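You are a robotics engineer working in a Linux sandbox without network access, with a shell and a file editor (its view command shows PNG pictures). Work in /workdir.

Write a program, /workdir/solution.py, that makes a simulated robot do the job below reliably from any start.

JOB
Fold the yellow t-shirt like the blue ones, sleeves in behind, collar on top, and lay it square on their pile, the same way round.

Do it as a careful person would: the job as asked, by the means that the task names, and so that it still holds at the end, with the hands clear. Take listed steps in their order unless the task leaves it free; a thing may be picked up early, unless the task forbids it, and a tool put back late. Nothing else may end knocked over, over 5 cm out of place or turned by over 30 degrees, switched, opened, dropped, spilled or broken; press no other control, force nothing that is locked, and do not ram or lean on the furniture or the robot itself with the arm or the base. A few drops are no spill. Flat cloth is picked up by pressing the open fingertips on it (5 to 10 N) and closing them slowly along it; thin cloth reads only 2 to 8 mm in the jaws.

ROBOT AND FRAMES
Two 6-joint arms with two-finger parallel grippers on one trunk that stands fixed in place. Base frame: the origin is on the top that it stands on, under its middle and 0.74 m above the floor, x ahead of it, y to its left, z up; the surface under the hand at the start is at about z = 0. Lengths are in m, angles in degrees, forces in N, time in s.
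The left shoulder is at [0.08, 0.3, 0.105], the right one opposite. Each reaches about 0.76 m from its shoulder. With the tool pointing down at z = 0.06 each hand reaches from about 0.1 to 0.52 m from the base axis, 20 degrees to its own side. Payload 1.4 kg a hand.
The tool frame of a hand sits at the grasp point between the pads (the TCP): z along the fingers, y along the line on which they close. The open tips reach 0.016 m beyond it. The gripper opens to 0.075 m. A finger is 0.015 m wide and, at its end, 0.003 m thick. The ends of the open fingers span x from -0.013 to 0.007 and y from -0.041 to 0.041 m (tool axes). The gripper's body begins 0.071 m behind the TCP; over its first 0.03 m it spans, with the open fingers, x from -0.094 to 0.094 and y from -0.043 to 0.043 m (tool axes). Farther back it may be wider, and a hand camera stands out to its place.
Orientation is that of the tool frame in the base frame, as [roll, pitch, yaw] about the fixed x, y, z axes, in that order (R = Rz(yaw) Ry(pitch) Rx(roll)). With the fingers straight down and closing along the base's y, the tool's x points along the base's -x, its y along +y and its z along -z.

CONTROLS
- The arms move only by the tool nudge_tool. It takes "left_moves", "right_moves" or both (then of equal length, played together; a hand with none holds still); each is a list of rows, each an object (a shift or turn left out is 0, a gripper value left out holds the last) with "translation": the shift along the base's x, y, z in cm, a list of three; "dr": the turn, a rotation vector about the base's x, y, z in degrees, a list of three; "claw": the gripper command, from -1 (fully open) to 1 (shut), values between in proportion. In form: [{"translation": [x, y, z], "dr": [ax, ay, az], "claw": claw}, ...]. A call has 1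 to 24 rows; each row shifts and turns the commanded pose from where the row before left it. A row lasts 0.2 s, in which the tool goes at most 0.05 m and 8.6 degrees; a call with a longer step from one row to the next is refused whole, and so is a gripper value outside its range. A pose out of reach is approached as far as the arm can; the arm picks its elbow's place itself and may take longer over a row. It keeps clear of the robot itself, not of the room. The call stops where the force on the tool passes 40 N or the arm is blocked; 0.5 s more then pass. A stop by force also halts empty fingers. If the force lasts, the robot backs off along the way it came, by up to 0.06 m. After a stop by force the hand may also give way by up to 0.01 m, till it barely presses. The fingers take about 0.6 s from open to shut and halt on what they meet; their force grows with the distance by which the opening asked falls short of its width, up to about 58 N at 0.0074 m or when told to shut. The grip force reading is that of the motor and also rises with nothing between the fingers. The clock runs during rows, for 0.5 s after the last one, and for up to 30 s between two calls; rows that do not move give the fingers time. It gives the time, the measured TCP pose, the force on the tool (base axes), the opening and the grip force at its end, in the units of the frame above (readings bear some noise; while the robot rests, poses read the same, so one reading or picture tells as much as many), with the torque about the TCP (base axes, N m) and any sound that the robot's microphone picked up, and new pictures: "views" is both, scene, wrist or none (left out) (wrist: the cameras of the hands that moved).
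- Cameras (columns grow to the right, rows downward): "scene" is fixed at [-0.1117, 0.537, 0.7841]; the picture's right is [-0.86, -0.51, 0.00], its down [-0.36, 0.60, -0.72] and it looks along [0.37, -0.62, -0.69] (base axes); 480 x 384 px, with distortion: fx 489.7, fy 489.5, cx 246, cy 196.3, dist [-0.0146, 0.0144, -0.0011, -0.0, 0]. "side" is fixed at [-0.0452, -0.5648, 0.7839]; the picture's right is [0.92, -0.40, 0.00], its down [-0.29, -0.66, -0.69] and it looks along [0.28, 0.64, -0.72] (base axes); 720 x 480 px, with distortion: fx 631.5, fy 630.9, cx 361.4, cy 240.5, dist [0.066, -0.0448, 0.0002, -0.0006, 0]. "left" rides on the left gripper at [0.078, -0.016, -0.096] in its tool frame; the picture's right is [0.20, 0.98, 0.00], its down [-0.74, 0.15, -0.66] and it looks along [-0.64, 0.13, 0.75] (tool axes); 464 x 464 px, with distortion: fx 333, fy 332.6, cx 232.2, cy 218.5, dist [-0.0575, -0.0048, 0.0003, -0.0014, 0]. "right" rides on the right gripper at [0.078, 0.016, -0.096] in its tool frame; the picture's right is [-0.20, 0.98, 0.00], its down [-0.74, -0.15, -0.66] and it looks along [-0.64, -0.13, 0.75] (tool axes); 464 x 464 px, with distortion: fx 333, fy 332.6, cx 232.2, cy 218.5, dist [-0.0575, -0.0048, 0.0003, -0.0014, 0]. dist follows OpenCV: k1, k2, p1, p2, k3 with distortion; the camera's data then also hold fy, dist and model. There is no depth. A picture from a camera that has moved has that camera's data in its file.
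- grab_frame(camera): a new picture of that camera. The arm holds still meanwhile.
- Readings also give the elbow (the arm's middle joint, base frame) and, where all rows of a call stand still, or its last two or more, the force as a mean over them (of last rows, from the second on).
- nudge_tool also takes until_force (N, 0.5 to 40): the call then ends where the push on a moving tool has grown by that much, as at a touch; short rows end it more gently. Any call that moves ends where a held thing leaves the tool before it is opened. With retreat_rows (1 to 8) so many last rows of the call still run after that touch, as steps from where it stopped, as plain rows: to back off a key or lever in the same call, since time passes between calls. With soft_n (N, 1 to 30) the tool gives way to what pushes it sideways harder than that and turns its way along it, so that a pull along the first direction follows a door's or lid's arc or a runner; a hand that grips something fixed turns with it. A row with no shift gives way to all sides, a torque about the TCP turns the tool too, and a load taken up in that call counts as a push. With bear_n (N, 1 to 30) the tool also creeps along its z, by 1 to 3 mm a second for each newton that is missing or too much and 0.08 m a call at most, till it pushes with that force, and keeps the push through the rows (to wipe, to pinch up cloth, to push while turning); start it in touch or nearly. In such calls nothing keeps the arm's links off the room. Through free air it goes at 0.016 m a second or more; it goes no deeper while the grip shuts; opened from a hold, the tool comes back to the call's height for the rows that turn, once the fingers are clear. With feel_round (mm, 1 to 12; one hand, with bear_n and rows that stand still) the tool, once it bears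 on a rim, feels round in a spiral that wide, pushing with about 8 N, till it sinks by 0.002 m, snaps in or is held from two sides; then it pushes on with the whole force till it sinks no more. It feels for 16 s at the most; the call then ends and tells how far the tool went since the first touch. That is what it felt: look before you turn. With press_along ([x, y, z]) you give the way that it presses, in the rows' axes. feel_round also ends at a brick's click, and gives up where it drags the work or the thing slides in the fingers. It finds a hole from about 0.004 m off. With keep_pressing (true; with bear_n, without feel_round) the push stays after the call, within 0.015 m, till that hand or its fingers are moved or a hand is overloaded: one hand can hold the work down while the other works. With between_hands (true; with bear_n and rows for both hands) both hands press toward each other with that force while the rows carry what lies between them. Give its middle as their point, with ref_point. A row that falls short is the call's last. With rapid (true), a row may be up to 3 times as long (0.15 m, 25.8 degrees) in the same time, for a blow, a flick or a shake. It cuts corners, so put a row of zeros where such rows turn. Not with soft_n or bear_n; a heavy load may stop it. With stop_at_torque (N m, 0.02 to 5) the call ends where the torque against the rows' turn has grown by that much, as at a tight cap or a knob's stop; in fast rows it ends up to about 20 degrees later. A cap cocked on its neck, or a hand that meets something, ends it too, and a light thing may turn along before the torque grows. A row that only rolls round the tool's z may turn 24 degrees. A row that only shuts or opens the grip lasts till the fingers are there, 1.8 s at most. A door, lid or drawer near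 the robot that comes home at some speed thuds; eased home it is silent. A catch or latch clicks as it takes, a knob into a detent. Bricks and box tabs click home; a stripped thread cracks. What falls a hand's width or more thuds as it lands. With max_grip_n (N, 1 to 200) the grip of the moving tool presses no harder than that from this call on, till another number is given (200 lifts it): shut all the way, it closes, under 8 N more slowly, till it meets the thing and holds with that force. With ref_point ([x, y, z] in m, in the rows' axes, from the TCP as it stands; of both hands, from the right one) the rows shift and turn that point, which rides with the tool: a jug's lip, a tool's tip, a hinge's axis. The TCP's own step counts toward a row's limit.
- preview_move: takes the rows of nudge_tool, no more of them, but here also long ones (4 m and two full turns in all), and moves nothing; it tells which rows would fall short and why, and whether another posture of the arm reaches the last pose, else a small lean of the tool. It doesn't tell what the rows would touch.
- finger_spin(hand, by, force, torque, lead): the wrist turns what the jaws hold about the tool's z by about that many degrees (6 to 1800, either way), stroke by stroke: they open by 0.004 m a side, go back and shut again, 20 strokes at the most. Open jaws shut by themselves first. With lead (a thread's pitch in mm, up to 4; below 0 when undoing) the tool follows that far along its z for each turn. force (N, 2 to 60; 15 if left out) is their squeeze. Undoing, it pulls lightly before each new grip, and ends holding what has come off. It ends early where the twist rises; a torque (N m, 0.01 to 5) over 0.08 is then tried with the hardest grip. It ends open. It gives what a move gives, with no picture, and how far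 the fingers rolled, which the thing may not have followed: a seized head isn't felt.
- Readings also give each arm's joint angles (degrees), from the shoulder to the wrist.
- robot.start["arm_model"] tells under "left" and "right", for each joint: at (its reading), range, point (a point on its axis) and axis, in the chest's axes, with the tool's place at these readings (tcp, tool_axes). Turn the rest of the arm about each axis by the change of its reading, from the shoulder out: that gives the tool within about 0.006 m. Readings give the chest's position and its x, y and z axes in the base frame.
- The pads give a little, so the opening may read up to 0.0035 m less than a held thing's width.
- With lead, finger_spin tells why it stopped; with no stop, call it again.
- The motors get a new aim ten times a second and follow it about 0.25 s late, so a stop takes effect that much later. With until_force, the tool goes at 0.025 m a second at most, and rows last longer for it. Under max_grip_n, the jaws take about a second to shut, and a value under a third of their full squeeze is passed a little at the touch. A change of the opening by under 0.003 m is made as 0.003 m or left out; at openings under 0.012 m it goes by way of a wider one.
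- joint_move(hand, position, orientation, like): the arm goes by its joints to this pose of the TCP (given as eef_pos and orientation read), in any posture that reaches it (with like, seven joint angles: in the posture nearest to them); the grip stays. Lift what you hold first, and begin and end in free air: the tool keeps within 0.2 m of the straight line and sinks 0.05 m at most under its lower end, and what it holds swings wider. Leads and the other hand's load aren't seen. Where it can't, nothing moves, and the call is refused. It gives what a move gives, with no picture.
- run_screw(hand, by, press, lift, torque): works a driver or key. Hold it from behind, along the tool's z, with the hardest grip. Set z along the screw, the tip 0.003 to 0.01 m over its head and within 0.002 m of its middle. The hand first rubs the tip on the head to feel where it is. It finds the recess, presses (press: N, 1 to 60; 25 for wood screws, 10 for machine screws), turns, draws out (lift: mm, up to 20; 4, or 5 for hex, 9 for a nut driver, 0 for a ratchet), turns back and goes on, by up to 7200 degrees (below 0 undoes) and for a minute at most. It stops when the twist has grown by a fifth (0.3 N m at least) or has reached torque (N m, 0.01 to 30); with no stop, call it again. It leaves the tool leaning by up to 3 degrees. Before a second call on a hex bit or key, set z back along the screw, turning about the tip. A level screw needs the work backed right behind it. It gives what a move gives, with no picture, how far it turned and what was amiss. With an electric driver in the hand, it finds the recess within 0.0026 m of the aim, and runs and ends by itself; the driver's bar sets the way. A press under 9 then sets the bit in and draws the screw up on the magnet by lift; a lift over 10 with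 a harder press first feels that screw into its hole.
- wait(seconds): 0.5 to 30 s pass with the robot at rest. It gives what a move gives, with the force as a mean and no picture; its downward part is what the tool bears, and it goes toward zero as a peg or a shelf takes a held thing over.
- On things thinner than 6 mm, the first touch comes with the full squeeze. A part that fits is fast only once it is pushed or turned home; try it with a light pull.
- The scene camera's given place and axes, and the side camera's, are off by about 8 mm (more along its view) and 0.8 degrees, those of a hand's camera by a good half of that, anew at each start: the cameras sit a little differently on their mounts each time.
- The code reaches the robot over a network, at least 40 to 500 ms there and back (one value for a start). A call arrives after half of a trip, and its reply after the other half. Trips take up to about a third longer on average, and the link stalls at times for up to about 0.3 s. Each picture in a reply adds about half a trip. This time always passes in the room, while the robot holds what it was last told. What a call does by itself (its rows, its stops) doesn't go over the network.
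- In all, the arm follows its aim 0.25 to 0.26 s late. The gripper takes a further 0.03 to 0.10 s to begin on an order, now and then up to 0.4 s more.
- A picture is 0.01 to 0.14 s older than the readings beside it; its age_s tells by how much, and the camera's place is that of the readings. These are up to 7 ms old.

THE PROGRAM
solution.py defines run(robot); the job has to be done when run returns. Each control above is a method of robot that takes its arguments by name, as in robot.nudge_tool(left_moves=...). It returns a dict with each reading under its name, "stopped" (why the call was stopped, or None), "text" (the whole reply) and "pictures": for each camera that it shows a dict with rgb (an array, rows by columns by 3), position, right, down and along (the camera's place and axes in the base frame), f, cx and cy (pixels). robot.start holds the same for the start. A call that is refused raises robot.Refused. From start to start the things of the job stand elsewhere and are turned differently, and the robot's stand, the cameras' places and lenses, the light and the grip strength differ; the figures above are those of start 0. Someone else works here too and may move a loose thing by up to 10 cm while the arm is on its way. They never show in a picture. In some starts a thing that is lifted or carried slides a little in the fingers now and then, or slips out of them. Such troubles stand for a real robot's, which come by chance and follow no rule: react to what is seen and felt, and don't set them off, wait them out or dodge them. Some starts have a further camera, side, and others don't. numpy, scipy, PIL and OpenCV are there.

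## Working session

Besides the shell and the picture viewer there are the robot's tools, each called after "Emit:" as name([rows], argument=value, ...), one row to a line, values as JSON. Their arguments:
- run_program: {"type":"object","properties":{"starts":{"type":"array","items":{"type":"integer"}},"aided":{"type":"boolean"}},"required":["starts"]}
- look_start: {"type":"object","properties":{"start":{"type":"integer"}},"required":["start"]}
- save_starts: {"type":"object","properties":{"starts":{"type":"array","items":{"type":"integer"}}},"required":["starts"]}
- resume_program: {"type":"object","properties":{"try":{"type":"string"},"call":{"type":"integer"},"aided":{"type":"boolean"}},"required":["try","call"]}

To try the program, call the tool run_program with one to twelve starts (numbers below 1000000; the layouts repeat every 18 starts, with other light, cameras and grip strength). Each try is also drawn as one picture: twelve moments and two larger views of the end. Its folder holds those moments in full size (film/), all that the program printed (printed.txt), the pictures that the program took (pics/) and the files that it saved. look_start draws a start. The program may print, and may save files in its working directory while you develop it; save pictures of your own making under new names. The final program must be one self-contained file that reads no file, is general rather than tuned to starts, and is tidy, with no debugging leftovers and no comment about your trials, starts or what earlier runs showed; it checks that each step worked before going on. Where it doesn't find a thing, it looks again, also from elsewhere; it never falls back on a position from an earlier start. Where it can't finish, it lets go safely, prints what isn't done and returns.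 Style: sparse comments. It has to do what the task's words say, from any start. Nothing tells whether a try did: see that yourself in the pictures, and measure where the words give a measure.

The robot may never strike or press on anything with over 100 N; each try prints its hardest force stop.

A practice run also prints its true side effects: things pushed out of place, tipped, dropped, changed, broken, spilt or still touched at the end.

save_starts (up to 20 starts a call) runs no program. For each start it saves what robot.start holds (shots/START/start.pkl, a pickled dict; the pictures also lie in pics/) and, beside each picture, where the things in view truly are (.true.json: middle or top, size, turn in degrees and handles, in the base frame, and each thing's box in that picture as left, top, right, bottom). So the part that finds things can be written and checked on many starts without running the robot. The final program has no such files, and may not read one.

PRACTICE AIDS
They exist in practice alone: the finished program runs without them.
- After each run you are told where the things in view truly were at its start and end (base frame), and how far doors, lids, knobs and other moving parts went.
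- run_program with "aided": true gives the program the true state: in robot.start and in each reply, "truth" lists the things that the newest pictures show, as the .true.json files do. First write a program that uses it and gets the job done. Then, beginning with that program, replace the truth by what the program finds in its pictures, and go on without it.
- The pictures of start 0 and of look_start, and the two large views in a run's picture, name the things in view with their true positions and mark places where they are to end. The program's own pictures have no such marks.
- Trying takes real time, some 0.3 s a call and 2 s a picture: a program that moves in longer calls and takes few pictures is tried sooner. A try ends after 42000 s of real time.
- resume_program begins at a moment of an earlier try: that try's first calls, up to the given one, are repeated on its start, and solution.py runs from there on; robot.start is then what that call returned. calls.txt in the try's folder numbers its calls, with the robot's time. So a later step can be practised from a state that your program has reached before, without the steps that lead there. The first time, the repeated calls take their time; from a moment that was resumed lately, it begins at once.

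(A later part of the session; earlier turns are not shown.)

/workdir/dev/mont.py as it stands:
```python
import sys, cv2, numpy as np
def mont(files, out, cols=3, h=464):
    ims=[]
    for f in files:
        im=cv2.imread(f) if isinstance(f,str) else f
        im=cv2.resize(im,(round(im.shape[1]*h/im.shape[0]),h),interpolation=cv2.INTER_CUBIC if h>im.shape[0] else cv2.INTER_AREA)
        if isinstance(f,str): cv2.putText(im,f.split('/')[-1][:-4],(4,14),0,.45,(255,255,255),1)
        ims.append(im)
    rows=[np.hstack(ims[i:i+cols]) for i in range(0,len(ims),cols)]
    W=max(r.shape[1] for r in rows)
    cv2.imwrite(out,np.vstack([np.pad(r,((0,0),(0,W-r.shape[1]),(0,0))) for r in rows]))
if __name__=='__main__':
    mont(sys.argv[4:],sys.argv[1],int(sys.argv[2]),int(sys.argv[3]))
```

```bash
cd /workdir; cat src/c_cam.py
```

```text
# Cameras. Every picture is mapped onto one grid on the table: rows run along x, columns along y.

CELL = .002
ORIGIN = np.array([-.1, -.62])
GRID = ORIGIN + CELL * np.stack(np.mgrid[:430, :620], -1)
TO_STAND = np.minimum(dist(GRID, 0) - .07, gap_to_bases(at(GRID)))
PAST_FINGERS = np.array([(0, 0), (464, 0), (464, 322), (337, 172), (299, 176), (286, 336), (235, 336), (215, 364),
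                         (130, 360), (165, 148), (127, 135), (0, 243)])
JOINT_DOUBT = np.array([.4, .5, .5, 2.2, 2.2, 2.4])
PLAY = np.array([.3, .2, .2, .25, .25, .25])


def cells(p):
    return (np.asarray(p)[..., :2] - ORIGIN) / CELL


def lookup(field, p):
    i = ((p - ORIGIN) / CELL + .5).astype(np.int32)
    return field[i[..., 0].clip(0, field.shape[0] - 1), i[..., 1].clip(0, field.shape[1] - 1)]


def fill(*polygons):
    mask = np.zeros(GRID.shape[:2], np.uint8)
    for polygon in polygons:
        cv2.fillPoly(mask, [np.round(cells(polygon)[:, ::-1] * 8).astype(np.int32)], 1, shift=3)
    return mask > 0


def morph(mask, op, radius):
    disc = cv2.getStructuringElement(cv2.MORPH_ELLIPSE, (2 * round(radius / CELL) + 1,) * 2)
    return cv2.morphologyEx(mask.astype(np.uint8), op, disc) > 0


def depth_in(mask):
    """Distance to the mask's edge, positive inside."""
    inside, outside = (cv2.distanceTransform(m.astype(np.uint8), cv2.DIST_L2, 5) for m in (mask, ~mask))
    return np.clip((inside - outside) * CELL, -1, 1)


def largest(mask):
    n, labels, stats, _ = cv2.connectedComponentsWithStats(mask.astype(np.uint8))
    return labels == 1 + stats[1:, 4].argmax() if n > 1 else mask


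def blur(a, sigma, weight=None):
    if weight is None:
        return cv2.GaussianBlur(a.astype(np.float32), (0, 0), sigma)
    return blur(a * weight, sigma) / (blur(weight, sigma) + 1e-4)


def backlash(h, q):
    """The shoulder falls back through its play when the arm's weight lies behind it."""
    p, _, joints = forward(h, q)
    weight = dot(np.array([1.1, .7, .9, .2]) @ (np.vstack([joints[1:4], p]) - joints[0]), unit(joints[0] - foot(h)))
    return np.array([0, -.55 * (weight < 0), 0, 0, 0, 0])


class View:
    def __init__(self, name, reply):
        picture = reply['pictures'][name]
        self.name, self.rgb = name, np.ascontiguousarray(picture['rgb'])
        self.lens = picture['f'], picture.get('fy', picture['f']), picture['cx'], picture['cy']
        self.distortion = picture.get('dist', np.zeros(5))
        u, _, v = np.linalg.svd([picture[k] for k in ('right', 'down', 'along')])
        self.read = self.eye, self.axes = np.array(picture['position'], float), u @ v
        self.open = np.ones(self.rgb.shape[:2], np.uint8)
        if name in HANDS:
            self.joints = np.delete(reply[name + '_joint angles'], 2)
            self.backlash = backlash(name, self.joints)
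            outline = (PAST_FINGERS - (232, 0)) * (SIDE[name], 1) + (232, 0)
            self.open = cv2.fillPoly(0 * self.open, [outline], 1)
        rows, columns = np.indices(self.open.shape)[:, ::4, ::4]
        sight = unit(at(np.stack([columns, rows], -1) - self.lens[2:], self.lens[0])) @ self.axes
        for h in HANDS:
            p, R, joints = forward(h, np.delete(reply[h + '_joint angles'], 2))
            first = (ARM + 8) * (h == name)
            parts, radii = balls(h, p, R, joints)[first:] - self.eye, (RADII[first:] + .02).clip(0, .05)
            hidden = (hinge(sight @ parts.T) ** 2 > dot(parts, parts) - radii ** 2).any(-1)
            self.open &= cv2.resize(1 - hidden.astype(np.uint8), self.open.shape[::-1])

    def corrected(self, own, arm=None):
        """Camera place and axes, given the errors of this view and of its arm in standard deviations."""
        eye, axes = self.read
        if self.name not in HANDS:
            return eye + .006 * own[:3], axes @ Rot.from_rotvec(.009 * own[3:]).as_matrix()
        p0, R0, _ = forward(self.name, self.joints)
        p, R, _ = forward(self.name, self.joints + JOINT_DOUBT * arm[:6] + PLAY * own + self.backlash)
        mount = Rot.from_rotvec(.005 * arm[12:]).as_matrix()
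        return p + .004 * arm[6:9] + R @ ((eye - p0) @ R0 + .003 * arm[9:12]), axes @ R0 @ mount @ R.T

    def pixels(self, P):
        X = (P - self.eye) @ self.axes.T
        x, y = np.moveaxis(X[..., :2] / np.maximum(X[..., 2:], 1e-3), -1, 0).clip(-1.5, 1.5)
        (k1, k2, p1, p2, k3), (fx, fy, cx, cy), r = self.distortion, self.lens, x * x + y * y
        g = 1 + r * (k1 + r * (k2 + r * k3))
        return (fx * (x * g + 2 * p1 * x * y + p2 * (r + 2 * x * x)) + cx,
                fy * (y * g + p1 * (r + 2 * y * y) + 2 * p2 * x * y) + cy)

    def warp(self, image, P):
        u, v = self.pixels(P)
        return cv2.remap(image, u.astype(np.float32), v.astype(np.float32), cv2.INTER_LINEAR)

    def overhead(self, z=0.):
        """The picture laid on the grid at height z, and where it shows the grid."""
        P = at(GRID, z)
        seen = (self.warp(self.open * 255, P) > 250) & (dist(P, self.eye) < 3 * self.eye[2])
        return self.warp(self.rgb, P), seen & ((P - self.eye) @ self.axes[2] > .05)

    def rays(self, p):
        X = (at(p) - self.eye) @ self.axes.T
        return X / X[:, 2:]


def grain(view):
    """The table's grain as this view shows it, with even contrast."""
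    image, seen = view.overhead()
    r, g, b = np.moveaxis(image.astype(np.float32) + 4, -1, 0)
    wood = morph((r > 1.03 * g) & (g > 1.05 * b) & (b > .42 * g) & (g > 30), cv2.MORPH_CLOSE, .002)
    wood = morph(wood & seen, cv2.MORPH_ERODE, .004)
    shade = np.log(g + b)
    lines = (blur(shade, .9, wood) - blur(shade, 5, wood)) * wood
    return lines / np.sqrt(blur(lines ** 2, 18, wood) + 1e-5), wood


def landmarks(view):
    lines, wood = grain(view)
    sift = cv2.SIFT_create(2500, contrastThreshold=.03, edgeThreshold=25)
    points, looks = sift.detectAndCompute(np.clip(128 + 50 * lines, 0, 255).astype(np.uint8),
                                          morph(wood, cv2.MORPH_ERODE, .004).astype(np.uint8))
    data = np.array([(*k.pt[::-1], np.radians(k.angle), np.log(k.size)) for k in points]).reshape(-1, 4)
    return ORIGIN + CELL * data[:, :2], looks, data[:, 2], data[:, 3]


def pair_up(a, b):
    if min(len(a[0]), len(b[0])) < 15:
        return None
    unlike = (a[1] ** 2).sum(1)[:, None] + (b[1] ** 2).sum(1) - 2 * a[1] @ b[1].T
    for axis in range(2):
        unlike[abs(a[0][:, axis, None] - b[0][:, axis]) > .11] = np.inf
    j = unlike.argmin(1)
    i = np.nonzero((unlike.argmin(0)[j] == np.arange(len(j))) & (unlike.min(1) < 300 ** 2)
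                   & (abs(wrap(a[2] - b[2][j])) < .45) & (abs(a[3] - b[3][j]) < .4))[0]
    if len(i) < 15:
        return None
    _, agree = cv2.findHomography(a[0][i], b[0][j[i]], cv2.RANSAC, .004, maxIters=4000)
    if agree is None or agree.sum() < max(14, .15 * len(i)):
        return None
    i = i[agree.ravel() > 0]
    i = i[np.linspace(0, len(i) - 1, min(len(i), 40)).astype(int)]
    return a[0][i], b[0][j[i]]


def calibrate(views):
    """Bundle adjustment on the table's grain. Returns each arm's errors and moves the views to their true places."""
    marks = [landmarks(v) for v in views]
    links = []
    for i, j in combinations(np.argsort([v.eye[2] for v in views]), 2):
        pair = pair_up(marks[i], marks[j])
        if pair is not None:
            links.append((np.full(len(pair[0]), i), np.full(len(pair[0]), j), views[i].rays(pair[0]),
                          views[j].rays(pair[1])))
    x = np.zeros(30 + 6 * len(views))

    def poses(x):
        arms = dict(zip(HANDS, x[:30].reshape(2, 15)))
        return [v.corrected(own, arms.get(v.name)) for v, own in zip(views, x[30:].reshape(-1, 6))]

    def misfit(flat):
        eyes, axes = flat[:, :3], flat[:, 3:].reshape(-1, 3, 3)
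        d = np.einsum('ni,nij->nj', near_rays, axes[near])
        X = np.einsum('nij,nj->ni', axes[far], eyes[near] - d * eyes[near, 2:] / d[:, 2:] - eyes[far])
        return X[:, :2] / X[:, 2:] - far_rays[:, :2]

    def errors(x):
        return misfit(np.array([np.r_[eye, axes.ravel()] for eye, axes in poses(x)]))

    if links:
        near, far, near_rays, far_rays = map(np.concatenate, zip(*links))
        for i, spread in enumerate((.05, .02, .01, .005, .003, .003, .003)):
            e = errors(x)
            if i in (0, 2):
                J = np.stack([errors(x + d) - e for d in .01 * np.eye(len(x))], -1).reshape(-1, len(x)) / .01
            w = np.repeat(1 / (spread ** 2 + (e ** 2).sum(1) / 2), 2)
            x = x - np.linalg.solve((J.T * w) @ J + np.eye(len(x)), (J.T * w) @ e.ravel() + x)
    for v, (eye, axes) in zip(views, poses(x)):
        v.eye, v.axes = eye, axes
    return dict(zip(HANDS, x[:30].reshape(2, 15)))


def register(view, marks, arm):
    """Takes up the play of the joints by fitting a hand camera's view to the known grain of the table."""
    pair = pair_up(landmarks(view), marks)
    if pair is None:
        return
    rays = view.rays(pair[0])

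    def errors(own):
        view.eye, view.axes = view.corrected(own, arm)
        return np.r_[np.arcsinh((view.rays(pair[1]) - rays)[:, :2].ravel() / .004), own]

    errors(least_squares(errors, np.zeros(6), max_nfev=15).x)


def table_top(views):
    """The convex region in which pairs of views agree on the grain."""
    grains = [grain(v) for v in views]
    agree = np.zeros(GRID.shape[:2], bool)
    for (u, (a, wa)), (v, (b, wb)) in combinations(zip(views, grains), 2):
        if dist(u.eye, v.eye) > .15:
            both = wa & wb
            likeness = blur(a * b * both, 6) / np.sqrt(blur(a * a * both, 6) * blur(b * b * both, 6) + 1e-3)
            agree |= morph((likeness > .62) & both, cv2.MORPH_OPEN, .016)
    agree = largest(morph(agree, cv2.MORPH_DILATE, .02)) & agree
    points = np.vstack([GRID[agree], [(-.05, .36), (-.05, -.36), (.12, .36), (.12, -.36), (.45, 0)]])
    hull = fill(cv2.convexHull(points.astype(np.float32))[:, 0])
    return depth_in(hull) > .022


class Colours:
    """Yellowness, blueness, redness and brightness of a view laid on the grid, set against the table's colour."""

    def __init__(self, view, z):
        image, seen = view.overhead(z)
        r, g, b = np.moveaxis(np.log(blur(image, .6) + 4), -1, 0)
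        glare = image[..., 0] > 250
        wood = seen & ~glare & (r - b > .4) & (g > 3.6) & (g - b - .8 * (r - g) < .6) & (dist(GRID, (.28, 0)) < .38)
        red, warm = (np.median((r - g)[wood]), np.median((g - b)[wood])) if wood.any() else (.3, .45)
        self.red = np.where(glare, hinge(r - g - red), r - g - red)
        self.yellow = (g - b - warm - .8 * self.red - 2.5 * hinge(-.2 - self.red)) * (g > 2.9)
        self.blue, self.light, self.seen = (b - r) * (g > 3.1), g, seen & (image[..., 1] < 250)


def clutter(views):
    """Where things lie that are neither table nor t-shirt."""
    maps = [Colours(v, .015) for v in views]
    odd = sum((abs(m.red) > .17) & (m.yellow < .2) & (m.blue < 0) & m.seen for m in maps)
    odd = (odd > .7 * sum(m.seen for m in maps)) & (odd > 1) & (TO_STAND > .03)
    return morph(morph(odd, cv2.MORPH_CLOSE, .008), cv2.MORPH_OPEN, .018)


class Frame:
    """Axes on the table; also takes arrays of them."""

    def __init__(self, origin, u, v):
        self.origin, self.u, self.v = origin, u, v

    def __call__(self, p):
        return self.origin + self.direction(p)

    def __getitem__(self, i):
        return Frame(self.origin[i], self.u[i], self.v[i])

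    def direction(self, d):
        return d[0] * self.u + d[1] * self.v

    def own(self, p):
        return (p - self.origin) @ np.array([self.u, self.v]).T


def upright(origin, v):
    return Frame(origin, -across(v), v)


def fit_box(points, way):
    """Middle, direction (the one nearest to `way`) and size of the tightest rectangle round nearly all points."""
    turns = heading(angle(way) + np.radians(np.arange(-45, 45, .5)))
    spans = np.array([np.percentile(points @ t.T, (2, 98), axis=0) for t in (across(turns), turns)])
    sizes = (spans[:, 1] - spans[:, 0]) / .96
    best = sizes.prod(0).argmin()
    return spans[..., best].mean(1) @ [across(turns[best]), turns[best]], turns[best], sizes[:, best]


def nearby(origin, v, reach, turn):
    """Frames shifted and turned a little from this one, and how far each has moved."""
    x, y, a = (g.ravel() for g in np.meshgrid(*(np.linspace(-d, d, n) for d, n in ((reach, 31), (reach, 31), (turn, 21)))))
    return upright(origin + np.c_[x, y], rotated(v, a)), dist(np.c_[x, y, .15 * a], 0)


def symmetric(half):
    return np.vstack([half, half[-2::-1] * (-1, 1)])


def along(polygon, step):
    ends = np.vstack([polygon, polygon[:1]])
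    run = np.r_[0, np.cumsum(dist(ends[1:], ends[:-1]))]
    return np.stack([np.interp(np.arange(0, run[-1], step), run, c) for c in ends.T], -1)


def folded_pattern():
    """Places on a folded t-shirt that look bright or dark: either side of its edge and of its collar's seam."""
    edge = along(symmetric(np.array([(.073, -.086), (.081, .068), (.057, .079), (.045, .095), (0, .088)])), .013)
    seam = symmetric(np.array([(.05, .068), (.042, .056), (.033, .046), (.023, .039), (.012, .034), (0, .033)]))
    inward = unit((0, .085) - seam)
    parts = ((.94 * edge, 1), (1.06 * edge, -1), (.6 * edge[::2], .7), (seam, -4), (seam + .01 * inward, 2),
             (seam - .01 * inward, 2))
    return np.vstack([np.c_[points, np.full(len(points), weight)] for points, weight in parts])


class Pile:
    """The blue pile, by the middle of its top t-shirt and the direction of that one's collar."""
    HEIGHT, SIZE, PATTERN = .04, np.array([.18, .199]), folded_pattern()

    def __init__(self, views, table, before=None):
        maps = [Colours(v, .036) for v in views]
        blue = [(m.blue > -.04) & m.seen for m in maps]
        bare = sum((m.blue < -.15) & (m.yellow < .15) & m.seen for m in maps)
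        seen = sum(m.seen for m in maps)
        relief = sum((blur(m.light, 1, k) - blur(m.light, 5, k)).clip(-.05, .05) * k for m, k in zip(maps, blue))
        relief = (20 * relief - bare) / (seen + .3)
        self.mask = (sum((m.blue > .03) & m.seen for m in maps) > .6 * seen) & morph(table, cv2.MORPH_DILATE, .05)
        self.mask = largest(morph(self.mask, cv2.MORPH_OPEN, .008))

        def search(middle, way, reach, turn):
            frames, _ = nearby(middle, way, reach, turn)
            field = blur(relief, max(.6, 14 * reach))
            score = sum(weight * lookup(field, frames(p)) for *p, weight in self.PATTERN) / len(self.PATTERN)
            if before:
                score -= .8 * dist(frames.origin, before.middle) + .1 * dist(frames.v, before.way)
            return score.max(), frames.origin[score.argmax()], frames.v[score.argmax()]

        if before:
            found = [search(before.middle, before.way, *span) for span in ((.03, .2), (.12, .6))]
        else:
            middle = GRID[self.mask if self.mask.any() else table].mean(0)
            found = [search(middle, heading(a), .04, .4) for a in np.arange(8) * np.pi / 4]
        self.score, self.middle, self.way = max((search(*f[1:], .01, .06) for f in found), key=lambda f: f[0])
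        self.frame = upright(self.middle, self.way)
        self.shown = ((sum(blue) + bare)[self.outside(GRID) < .01] > 0).mean()

    def outside(self, p):
        d = abs(self.frame.own(p[..., :2])) - self.SIZE / 2
        return dist(hinge(d), 0) + np.minimum(d.max(-1), 0)

    def apart(self, other):
        return dist(self.middle, other.middle) + .1 * dist(self.way, other.way)
```

```bash
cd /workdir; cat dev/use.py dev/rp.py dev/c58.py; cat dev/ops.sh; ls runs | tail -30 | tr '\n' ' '
```

```text
import glob,sys,pickle,json,time,os
for f in sorted(glob.glob('/workdir/src/[a-y]*.py')): exec(compile(open(f).read(),f,'exec'))
sys.path.insert(0,'/workdir/dev')
from mont import mont
np.set_printoptions(suppress=True,linewidth=190,precision=3)
def show(im): return np.ascontiguousarray(im[::-1,::-1,::-1])
def px(p): return (np.array(GRID.shape[1::-1])-1-cells(p)[...,::-1]).round().astype(np.int32)
def edge(im,mask,col):
    cv2.drawContours(im,cv2.findContours(np.ascontiguousarray(mask[::-1,::-1]).astype(np.uint8),cv2.RETR_LIST,cv2.CHAIN_APPROX_NONE)[0],-1,col,1)
def truth(s):
    T={}
    for c in ('side','scene','left','right'):
        try:
            for t in json.load(open(f'/workdir/shots/{s}/pics/000_{c}.true.json'))['things']: T[(t['name'],tuple(t['centre']))]=t
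        except Exception: pass
    return list(T.values())
def true_pile(s): return max([t for t in truth(s) if 'blue' in t['name']],key=lambda t:t['centre'][2])
def undump(f):
    d=pickle.load(open(f,'rb')); V=[]
    for x in d['views']:
        v=View.__new__(View); v.__dict__.update(x); v.rgb=cv2.imdecode(x['rgb'],1); v.open=np.unpackbits(x['open'])[:v.rgb[...,0].size].reshape(v.rgb.shape[:2]); V.append(v)
        if v.name in HANDS: v.backlash=backlash(v.name,v.joints)
    rig=Rig.__new__(Rig); rig.errors=d['errors']; rig.table=np.unpackbits(d['table'])[:GRID[...,0].size].reshape(GRID.shape[:2])>0
    rig.pile=Pile.__new__(Pile); rig.pile.middle,rig.pile.way=d['pile'][:2]; rig.pile.frame=upright(*d['pile'][:2])
    rig.clutter=np.unpackbits(d['clutter'])[:rig.table.size].reshape(rig.table.shape)>0 if 'clutter' in d else rig.table&False
    return rig,V,d
def fused(V,z):
    o=[v.overhead(z) for v in V]; w=[(cv2.distanceTransform(m.astype(np.uint8),2,3).clip(0,8)*(-unit(at(GRID)-v.eye)[...,2])**12)[...,None]**2 for (a,m),v in zip(o,V)]
    g=[110/np.median(a[m][:,1]) for a,m in o]
    return np.clip(sum(a*k*x for (a,m),k,x in zip(o,w,g))/(sum(w)+1e-12),0,255).astype(np.uint8)
def crop(im,c,r=.29):
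    x,y=px(np.array(c)); n=int(r/CELL); im=np.pad(im,((n,n),(n,n),(0,0))); return np.ascontiguousarray(im[y:y+2*n,x:x+2*n])
def mark(im,t):
    if t:
        for p,col in zip(t['own_corners']+[t['neck']],[(0,0,255),(0,0,255),(255,0,0),(255,0,0),(0,160,0)]): cv2.circle(im,tuple(px(np.array(p)).tolist()),3,col,-1)
"""replay helpers: a Job built from a dump"""
exec(open('/workdir/dev/use.py').read())
import re
LINES=[]
log=lambda *a:LINES.append(' '.join(map(str,a)))
report=lambda *a:None
VARIANT=dict(carry=WITHDRAW,half=WITHDRAW)
class Done(Exception): pass
ROOMS={}
def logs(run,s): return open(f'/workdir/runs/{run}_start{s}/log.txt').read().split('NOTE ')[1:]
def job_at(run,s,n,height=None,room=True):
    rig,V,d=undump(f'/workdir/runs/{run}_start{s}/step{n}.pkl'); rig.commanded=d['commanded']; rig.margin=MARGIN
    job=Job.__new__(Job); job.rig=rig; job.moves=job.misses=job.lays=job.drapes=0; job.shunned=[]; job.released=d['released']; job.anchors=d['anchors']; job.history=[]
    job.shape=Shape(rig,V,height); job.V=V; job.d=d; job.place=job.shape.middle
    if room:
        if (run,s) not in ROOMS: ROOMS[run,s]=Room(rig)
        job.room=ROOMS[run,s]
    def handle(hands,Q,*a,**k):
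        rig.Q=Q; raise Done
    rig.handle=handle
    return job
def until_done(f,*a):
    try: return f(*a)
    except Done: return 'acted'
def dense(Q,n=20): return np.vstack([np.linspace(a,b,n,endpoint=False) for a,b in zip(Q,Q[1:])]+[Q[-1:]])
def worst(rig,Q):
    D=dense(Q)-rig.offsets(); a,b=body('left',D[:,:6]),body('right',D[:,6:]); G=dist(a[:,:,None],b[:,None])-RADII[:,None]-RADII; k,i,j=np.unravel_index(G.argmin(),G.shape)
    return 'gap %.3f at %.2f of %d balls %d %d'%(G.min(),k/20,len(Q),i,j)
"""side lays, each shown in the frame of its planned site with the held side on the right"""
exec(open('/workdir/dev/use.py').read())
import re
run=sys.argv[1]; H=int(sys.argv[2]); ims=[]; S=H/.5; W=int(S*.56)
for a in sys.argv[3:]:
    s,_,which=a.partition(':'); L=open(f'/workdir/runs/{run}_start{s}/log.txt').read().split('NOTE ')[1:]
    for n in range(len(L)-1):
        if which and n+1 not in eval('range(%s)'%which.replace('_',',')): continue
        ls=[l for l in L[n].split('\n') if l.startswith(('SIDE LAY','PAIR','TIPS'))]
        if not ls or not ls[-1].startswith('SIDE'): continue
        rig,V,e=undump(f'/workdir/runs/{run}_start{s}/step{n+1}.pkl')
        m=re.search(r'site \[\s*(\S+)\s+(\S+?)\s*\] (\S+)',ls[-1]); o=np.array([float(m[1]),float(m[2])]); v=heading(np.radians(float(m[3]))); u=-across(v)
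        if not len(e['released']): continue
        u=u*np.sign((np.mean(e['released'],0)-o)@u)
        f=lambda p:tuple((np.array([(np.array(p[:2])-o)@u,-(np.array(p[:2])-o)@v])*S+(W/2,H/2)).round().astype(int).tolist())
        M=cv2.getAffineTransform(np.float32([px(o),px(o+.2*u),px(o+.2*v)]),np.float32([f(o),f(o+.2*u),f(o+.2*v)]))
        im=show(fused(V,rig.ground(GRID)+.005)); im=cv2.warpAffine(cv2.GaussianBlur(im,(0,0),.6),M,(W,H),flags=cv2.INTER_CUBIC)
        cv2.polylines(im,[np.array([f(o+p[0]*u+p[1]*v) for p in OUTLINE-CENTRE])],True,(200,200,200),1)
        for p in e['released']: cv2.circle(im,f(p),3,(0,0,255),-1)
        t=e['truth']
        if t:
            for p in t['own_corners']: cv2.circle(im,f(p),3,(255,0,255),1)
            cv2.circle(im,f(t['neck']),3,(0,200,0),-1)
        r=re.search(r'rough (\S+)',L[n+1]); sp=re.search(r'span (\S+)',ls[-1])[1]
        cv2.putText(im,'%s.%d r%s'%(s,n+1,r and r[1]),(3,12),0,.42,(255,255,255),1); cv2.putText(im,'%s %s'%(sp,t and t['lies_open']),(3,H-4),0,.42,(255,255,255),1); ims.append(im)
C=int(os.environ.get('C',7)); ims+=[0*ims[0]]*(-len(ims)%C)
cv2.imwrite('/workdir/v/a.png',np.vstack([np.hstack(ims[i:i+C]) for i in range(0,len(ims),C)]))
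#!/bin/sh
r=$1; shift
for s in "$@"; do f=/workdir/runs/${r}_start$s/log.txt; [ $r = f ] && f=/tmp/f_start$s/log.txt; echo "== $s"; awk '/^NOTE/{printf "| %s: ",$2} /^LIE/{printf "a%s e%s r%s f%s ",substr($3,3),$5,$11,$NF} /^(SIDE|PAIR|TIPS|HALF$|CARRY|MISSED|LOST|MIDDLE|SLIDE)/{printf "%s ",$1} /^FOLD SIDE/{printf "FOLD "} /^(UNTIDY|ON PILE|PACKET|BOX|PILE MOVED|EXP|TUG)/{printf "%s ",$0} /^LAY/{if($3>0)printf "span%s ",$3} /PREVIEW/{printf "pv "} /^plan/{n++} /^NOTE/{if(n>1)printf "(plans %d) ",n; n=0} END{print ""}' $f | tr -d '[]'; done
017_start0 017_start1 017_start2 017_start3 017_start4 017_start5 018_start0 018_start1 018_start2 018_start3 018_start4 018_start5 019_start216 019_start219 019_start225 019_start228 019_start229 019_start232 019_start236 019_start240 019_start242 019_start245 019_start248 019_start249 020_start0 020_start11 020_start12 020_start3 020_start5 020_start9 
```

```bash
cd /workdir; export OMP_NUM_THREADS=1 OPENBLAS_NUM_THREADS=1; time python3 dev/c58.py 019 170 219 225 228 216 229 232 240 245 249 236 242 248 2>&1 | tail -3
```

```text
real	0m14.887s
user	0m13.068s
sys	0m1.048s
```

View /workdir/v/a.png

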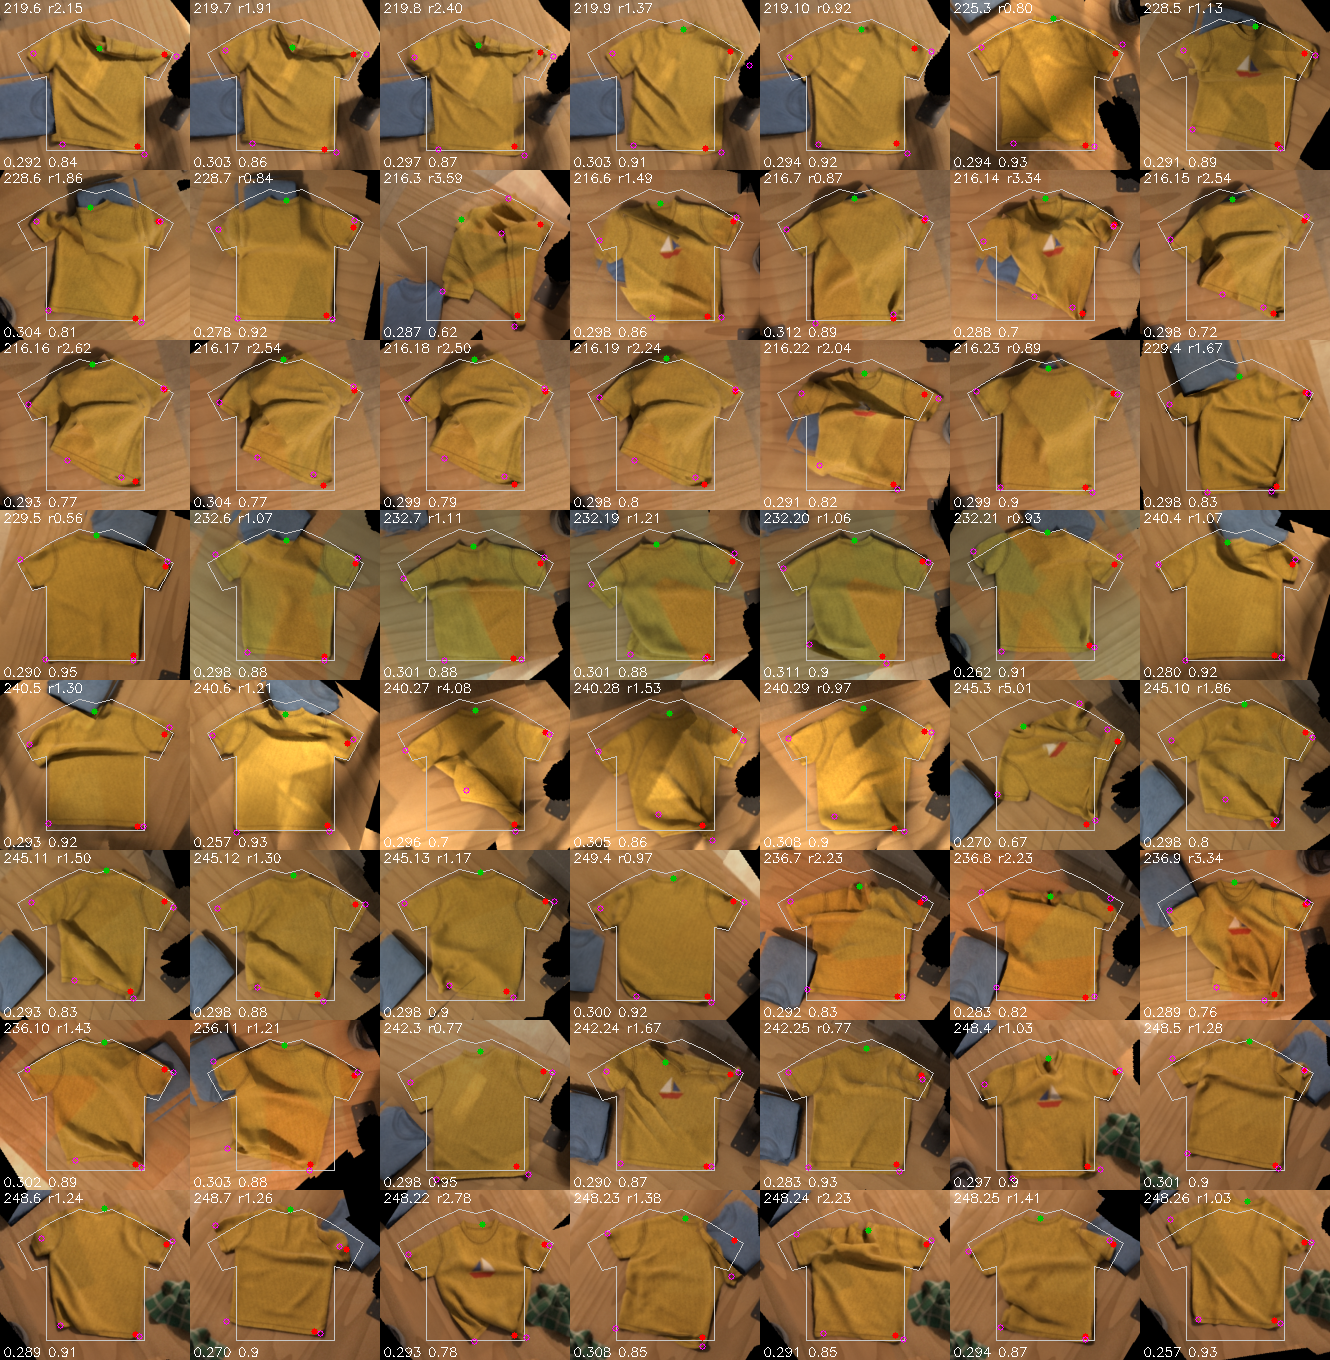

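```bash
cd /workdir; export OMP_NUM_THREADS=1 OPENBLAS_NUM_THREADS=1; cat dev/c57.py dev/c56.py dev/c46.py; python3 dev/c57.py 019 170 219 225 228 216 229 232 240 245 249 236 242 248 2>&1 | tail -3; cp v/a.png v/b.png;  python3 dev/c56.py 019 190 219 225 228 216 229 232 240 245 249 236 242 248 2>&1 | tail -3
```

```text
"""side folds in the frame of the flat shirt"""
exec(open('/workdir/dev/use.py').read())
import re
run=sys.argv[1]; H=int(sys.argv[2]); ims=[]; S=H/.46
for a in sys.argv[3:]:
    s,_,which=a.partition(':'); L=open(f'/workdir/runs/{run}_start{s}/log.txt').read().split('NOTE ')[1:]
    firsts=[n for n in range(len(L)) if 'FOLD SIDE' in L[n] and 'LIE' in L[n]]
    for n in ([firsts[int(i)] for i in which.split(',')] if which else firsts):
        m=re.search(r'at \[\s*(\S+)\s+(\S+?)\s*\] (\S+)',[l for l in L[n].split('\n') if l.startswith('LIE')][0]); o=np.array([float(m[1]),float(m[2])]); v=heading(np.radians(float(m[3]))); u=-across(v); k=n
        while k<len(L):
            W=int(S*(.5 if k==n else .38 if k==n+1 else .27))
            f=lambda p:tuple((np.array([(np.array(p[:2])-o)@u,-(np.array(p[:2])-o)@v])*S+(W/2,H/2)).round().astype(int).tolist())
            M=cv2.getAffineTransform(np.float32([px(o),px(o+.2*u),px(o+.2*v)]),np.float32([f(o),f(o+.2*u),f(o+.2*v)]))
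            rig,V,e=undump(f'/workdir/runs/{run}_start{s}/step{k}.pkl'); im=cv2.warpAffine(show(fused(V,rig.ground(GRID)+(.005 if k==n else .01))),M,(W,H),flags=cv2.INTER_CUBIC)
            for x in (-.087,.087): cv2.line(im,f(o+x*u-.3*v),f(o+x*u+.3*v),(255,255,255),1)
            if k>n:
                for p in e['released']: cv2.circle(im,f(p),3,(0,0,255),-1)
            more='FOLD SIDE' in L[k]
            if more and k+1<len(L):
                for g in pickle.load(open(f'/workdir/runs/{run}_start{s}/step{k+1}.pkl','rb'))['grasps'].values(): cv2.arrowedLine(im,f(g[0]),f(g[0]+.03*g[1]),(255,0,0),2)
            t=e['truth']
            if t:
                for p in t['own_corners']: cv2.circle(im,f(p),3,(255,0,255),1)
                cv2.circle(im,f(t['neck']),3,(0,200,0),-1)
            cv2.putText(im,'%s.%d'%(s,k),(3,14),0,.5,(255,255,255),1); ims.append(im); k+=1
            if not more: break
T=int(os.environ.get('T',1560)); rows=[[]]
for im in ims:
    if sum(x.shape[1] for x in rows[-1])+im.shape[1]>T: rows.append([])
    rows[-1].append(im)
cv2.imwrite('/workdir/v/a.png',np.vstack([np.pad(np.hstack(r),((0,0),(0,T-sum(x.shape[1] for x in r)),(0,0))) for r in rows]))
"""half folds: strip and packet in the same frame (held end at the bottom)"""
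exec(open('/workdir/dev/use.py').read())
import re
run=sys.argv[1]; H=int(sys.argv[2]); ims=[]; W=int(H*.52); S=H/.56
for s in sys.argv[3:]:
    L=open(f'/workdir/runs/{run}_start{s}/log.txt').read().split('NOTE ')
    for n in range(1,len(L)-1):
        if '\nHALF\n' not in L[n] or 'MISSED' in L[n]: continue
        how=re.findall(r'HALVING (\w+) (\S+)',L[n])[-1]
        rig,V,d=undump(f'/workdir/runs/{run}_start{s}/step{n}.pkl'); G=d['grasps']; v=G['left'][1]; u=-across(v); o=(G['left'][0]+G['right'][0])/2+(.18-float(how[1])/2)*v
        f=lambda p:tuple((np.array([(np.array(p[:2])-o)@u,-(np.array(p[:2])-o)@v])*S+(W/2,H/2)).round().astype(int).tolist())
        M=cv2.getAffineTransform(np.float32([px(o),px(o+.2*u),px(o+.2*v)]),np.float32([f(o),f(o+.2*u),f(o+.2*v)]))
        for k in (n-1,n):
            rig,V,e=undump(f'/workdir/runs/{run}_start{s}/step{k}.pkl'); im=cv2.warpAffine(show(fused(V,rig.ground(GRID)+(.01 if k<n else .02))),M,(W,H),flags=cv2.INTER_CUBIC)
            cv2.line(im,(W//2,0),(W//2,H),(255,255,255),1)
            for p,c in zip([G[h][0] for h in HANDS] if k<n else d['released'],[(0,0,255),(255,0,0)]): cv2.circle(im,f(p),4,c,-1)
            t=e['truth']
            if t:
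                for p in t['own_corners']: cv2.circle(im,f(p),3,(255,0,255),1)
                cv2.circle(im,f(t['neck']),3,(0,200,0),-1)
            cv2.putText(im,'%s.%d'%(s,k) if k<n else how[0]+' '+how[1],(3,14),0,.5,(255,255,255),1); ims.append(im)
C=int(os.environ.get('C',8)); ims+=[0*ims[0]]*(-len(ims)%C)
cv2.imwrite('/workdir/v/a.png',np.vstack([np.hstack(ims[i:i+C]) for i in range(0,len(ims),C)]))
"""before / after pairs in the packet's own way; after at height z with true pile"""
exec(open('/workdir/dev/use.py').read())
import re
run=sys.argv[1]; H=int(sys.argv[2]); ims=[]; R=float(os.environ.get('R',.16))
def cut(im,o,v):
    u=-across(v); M=cv2.getAffineTransform(np.float32([px(o),px(o+R*u),px(o+R*v)]),np.float32([(H/2,H/2),(H,H/2),(H/2,0)]))
    return cv2.warpAffine(im,M,(H,H),flags=cv2.INTER_CUBIC),lambda p:tuple((np.array([(p[:2]-o)@u,-(p[:2]-o)@v])/R*H/2+H/2).round().astype(int).tolist())
for a in sys.argv[3:]:
    s,ns=a.split(':'); L=open(f'/workdir/runs/{run}_start{s}/log.txt').read().split('NOTE ')
    for n in ns.split(','):
        only=n.endswith('a'); n=int(n.rstrip('a'))
        rig,V,d=undump(f'/workdir/runs/{run}_start{s}/step{n}.pkl'); G=d['grasps']; rel=d['released']
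        if not only:
            rig,V,d=undump(f'/workdir/runs/{run}_start{s}/step{n-1}.pkl'); v=list(G.values())[0][1]
            im,f=cut(show(fused(V,rig.ground(GRID)+.018)),d['centre'],v)
            for h,(e,_) in G.items(): cv2.circle(im,f(e),4,(0,0,255) if h=='left' else (255,0,0),-1)
            t=d['truth']
            if t:
                for p in t['corners']: cv2.circle(im,f(np.array(p)),3,(255,255,255),-1)
                for p in t['own_corners']: cv2.circle(im,f(np.array(p)),3,(255,0,255),1)
                cv2.circle(im,f(np.array(t['neck'])),4,(0,200,0),-1); cv2.putText(im,'top %.3f neck z %.3f'%(t['top_z'],t['neck'][2]),(3,H-5),0,.45,(255,255,255),1)
            cv2.putText(im,'%s.%d'%(s,n-1),(3,14),0,.5,(255,255,255),1); ims.append(im)
        rig,V,d=undump(f'/workdir/runs/{run}_start{s}/step{n}.pkl'); est=rig.pile; B=sorted([x for x in d['all'] or [] if 'blue' in x['name']],key=lambda x:-x['centre'][2])
        B=B or [true_pile(int(s)%18)]
        P=upright(np.array(B[0]['centre'][:2]),heading(np.radians(B[0]['yaw']+90)))
        im,f=cut(show(fused(V,.054)),P.origin,P.v); C=np.array([(-1,-1),(1,-1),(1,1),(-1,1)])*(.0875,.0985)
        cv2.polylines(im,[np.array([f(P(c)) for c in C])],True,(255,255,255),1)
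        cv2.polylines(im,[np.array([f(upright(est.middle,est.way)(c)) for c in C])],True,(255,255,0),1)
        for p,col in zip(rel,[(0,0,255),(255,0,0)]): cv2.circle(im,f(np.array(p)),4,col,-1)
        t=d['truth']; cv2.putText(im,'%s.%d'%(s,n),(3,14),0,.5,(255,255,255),1)
        if t:
            for p in t['corners']: cv2.circle(im,f(np.array(p)),3,(255,255,255),-1)
            for p in t['own_corners']: cv2.circle(im,f(np.array(p)),3,(255,0,255),1)
            cv2.circle(im,f(np.array(t['neck'])),4,(0,200,0),-1); cv2.putText(im,'top %.3f neck z %.3f'%(t['top_z'],t['neck'][2]),(3,H-5),0,.45,(255,255,255),1)
        ims.append(im)
mont(ims,'/workdir/v/a.png',int(os.environ.get('C',6)),H)
```

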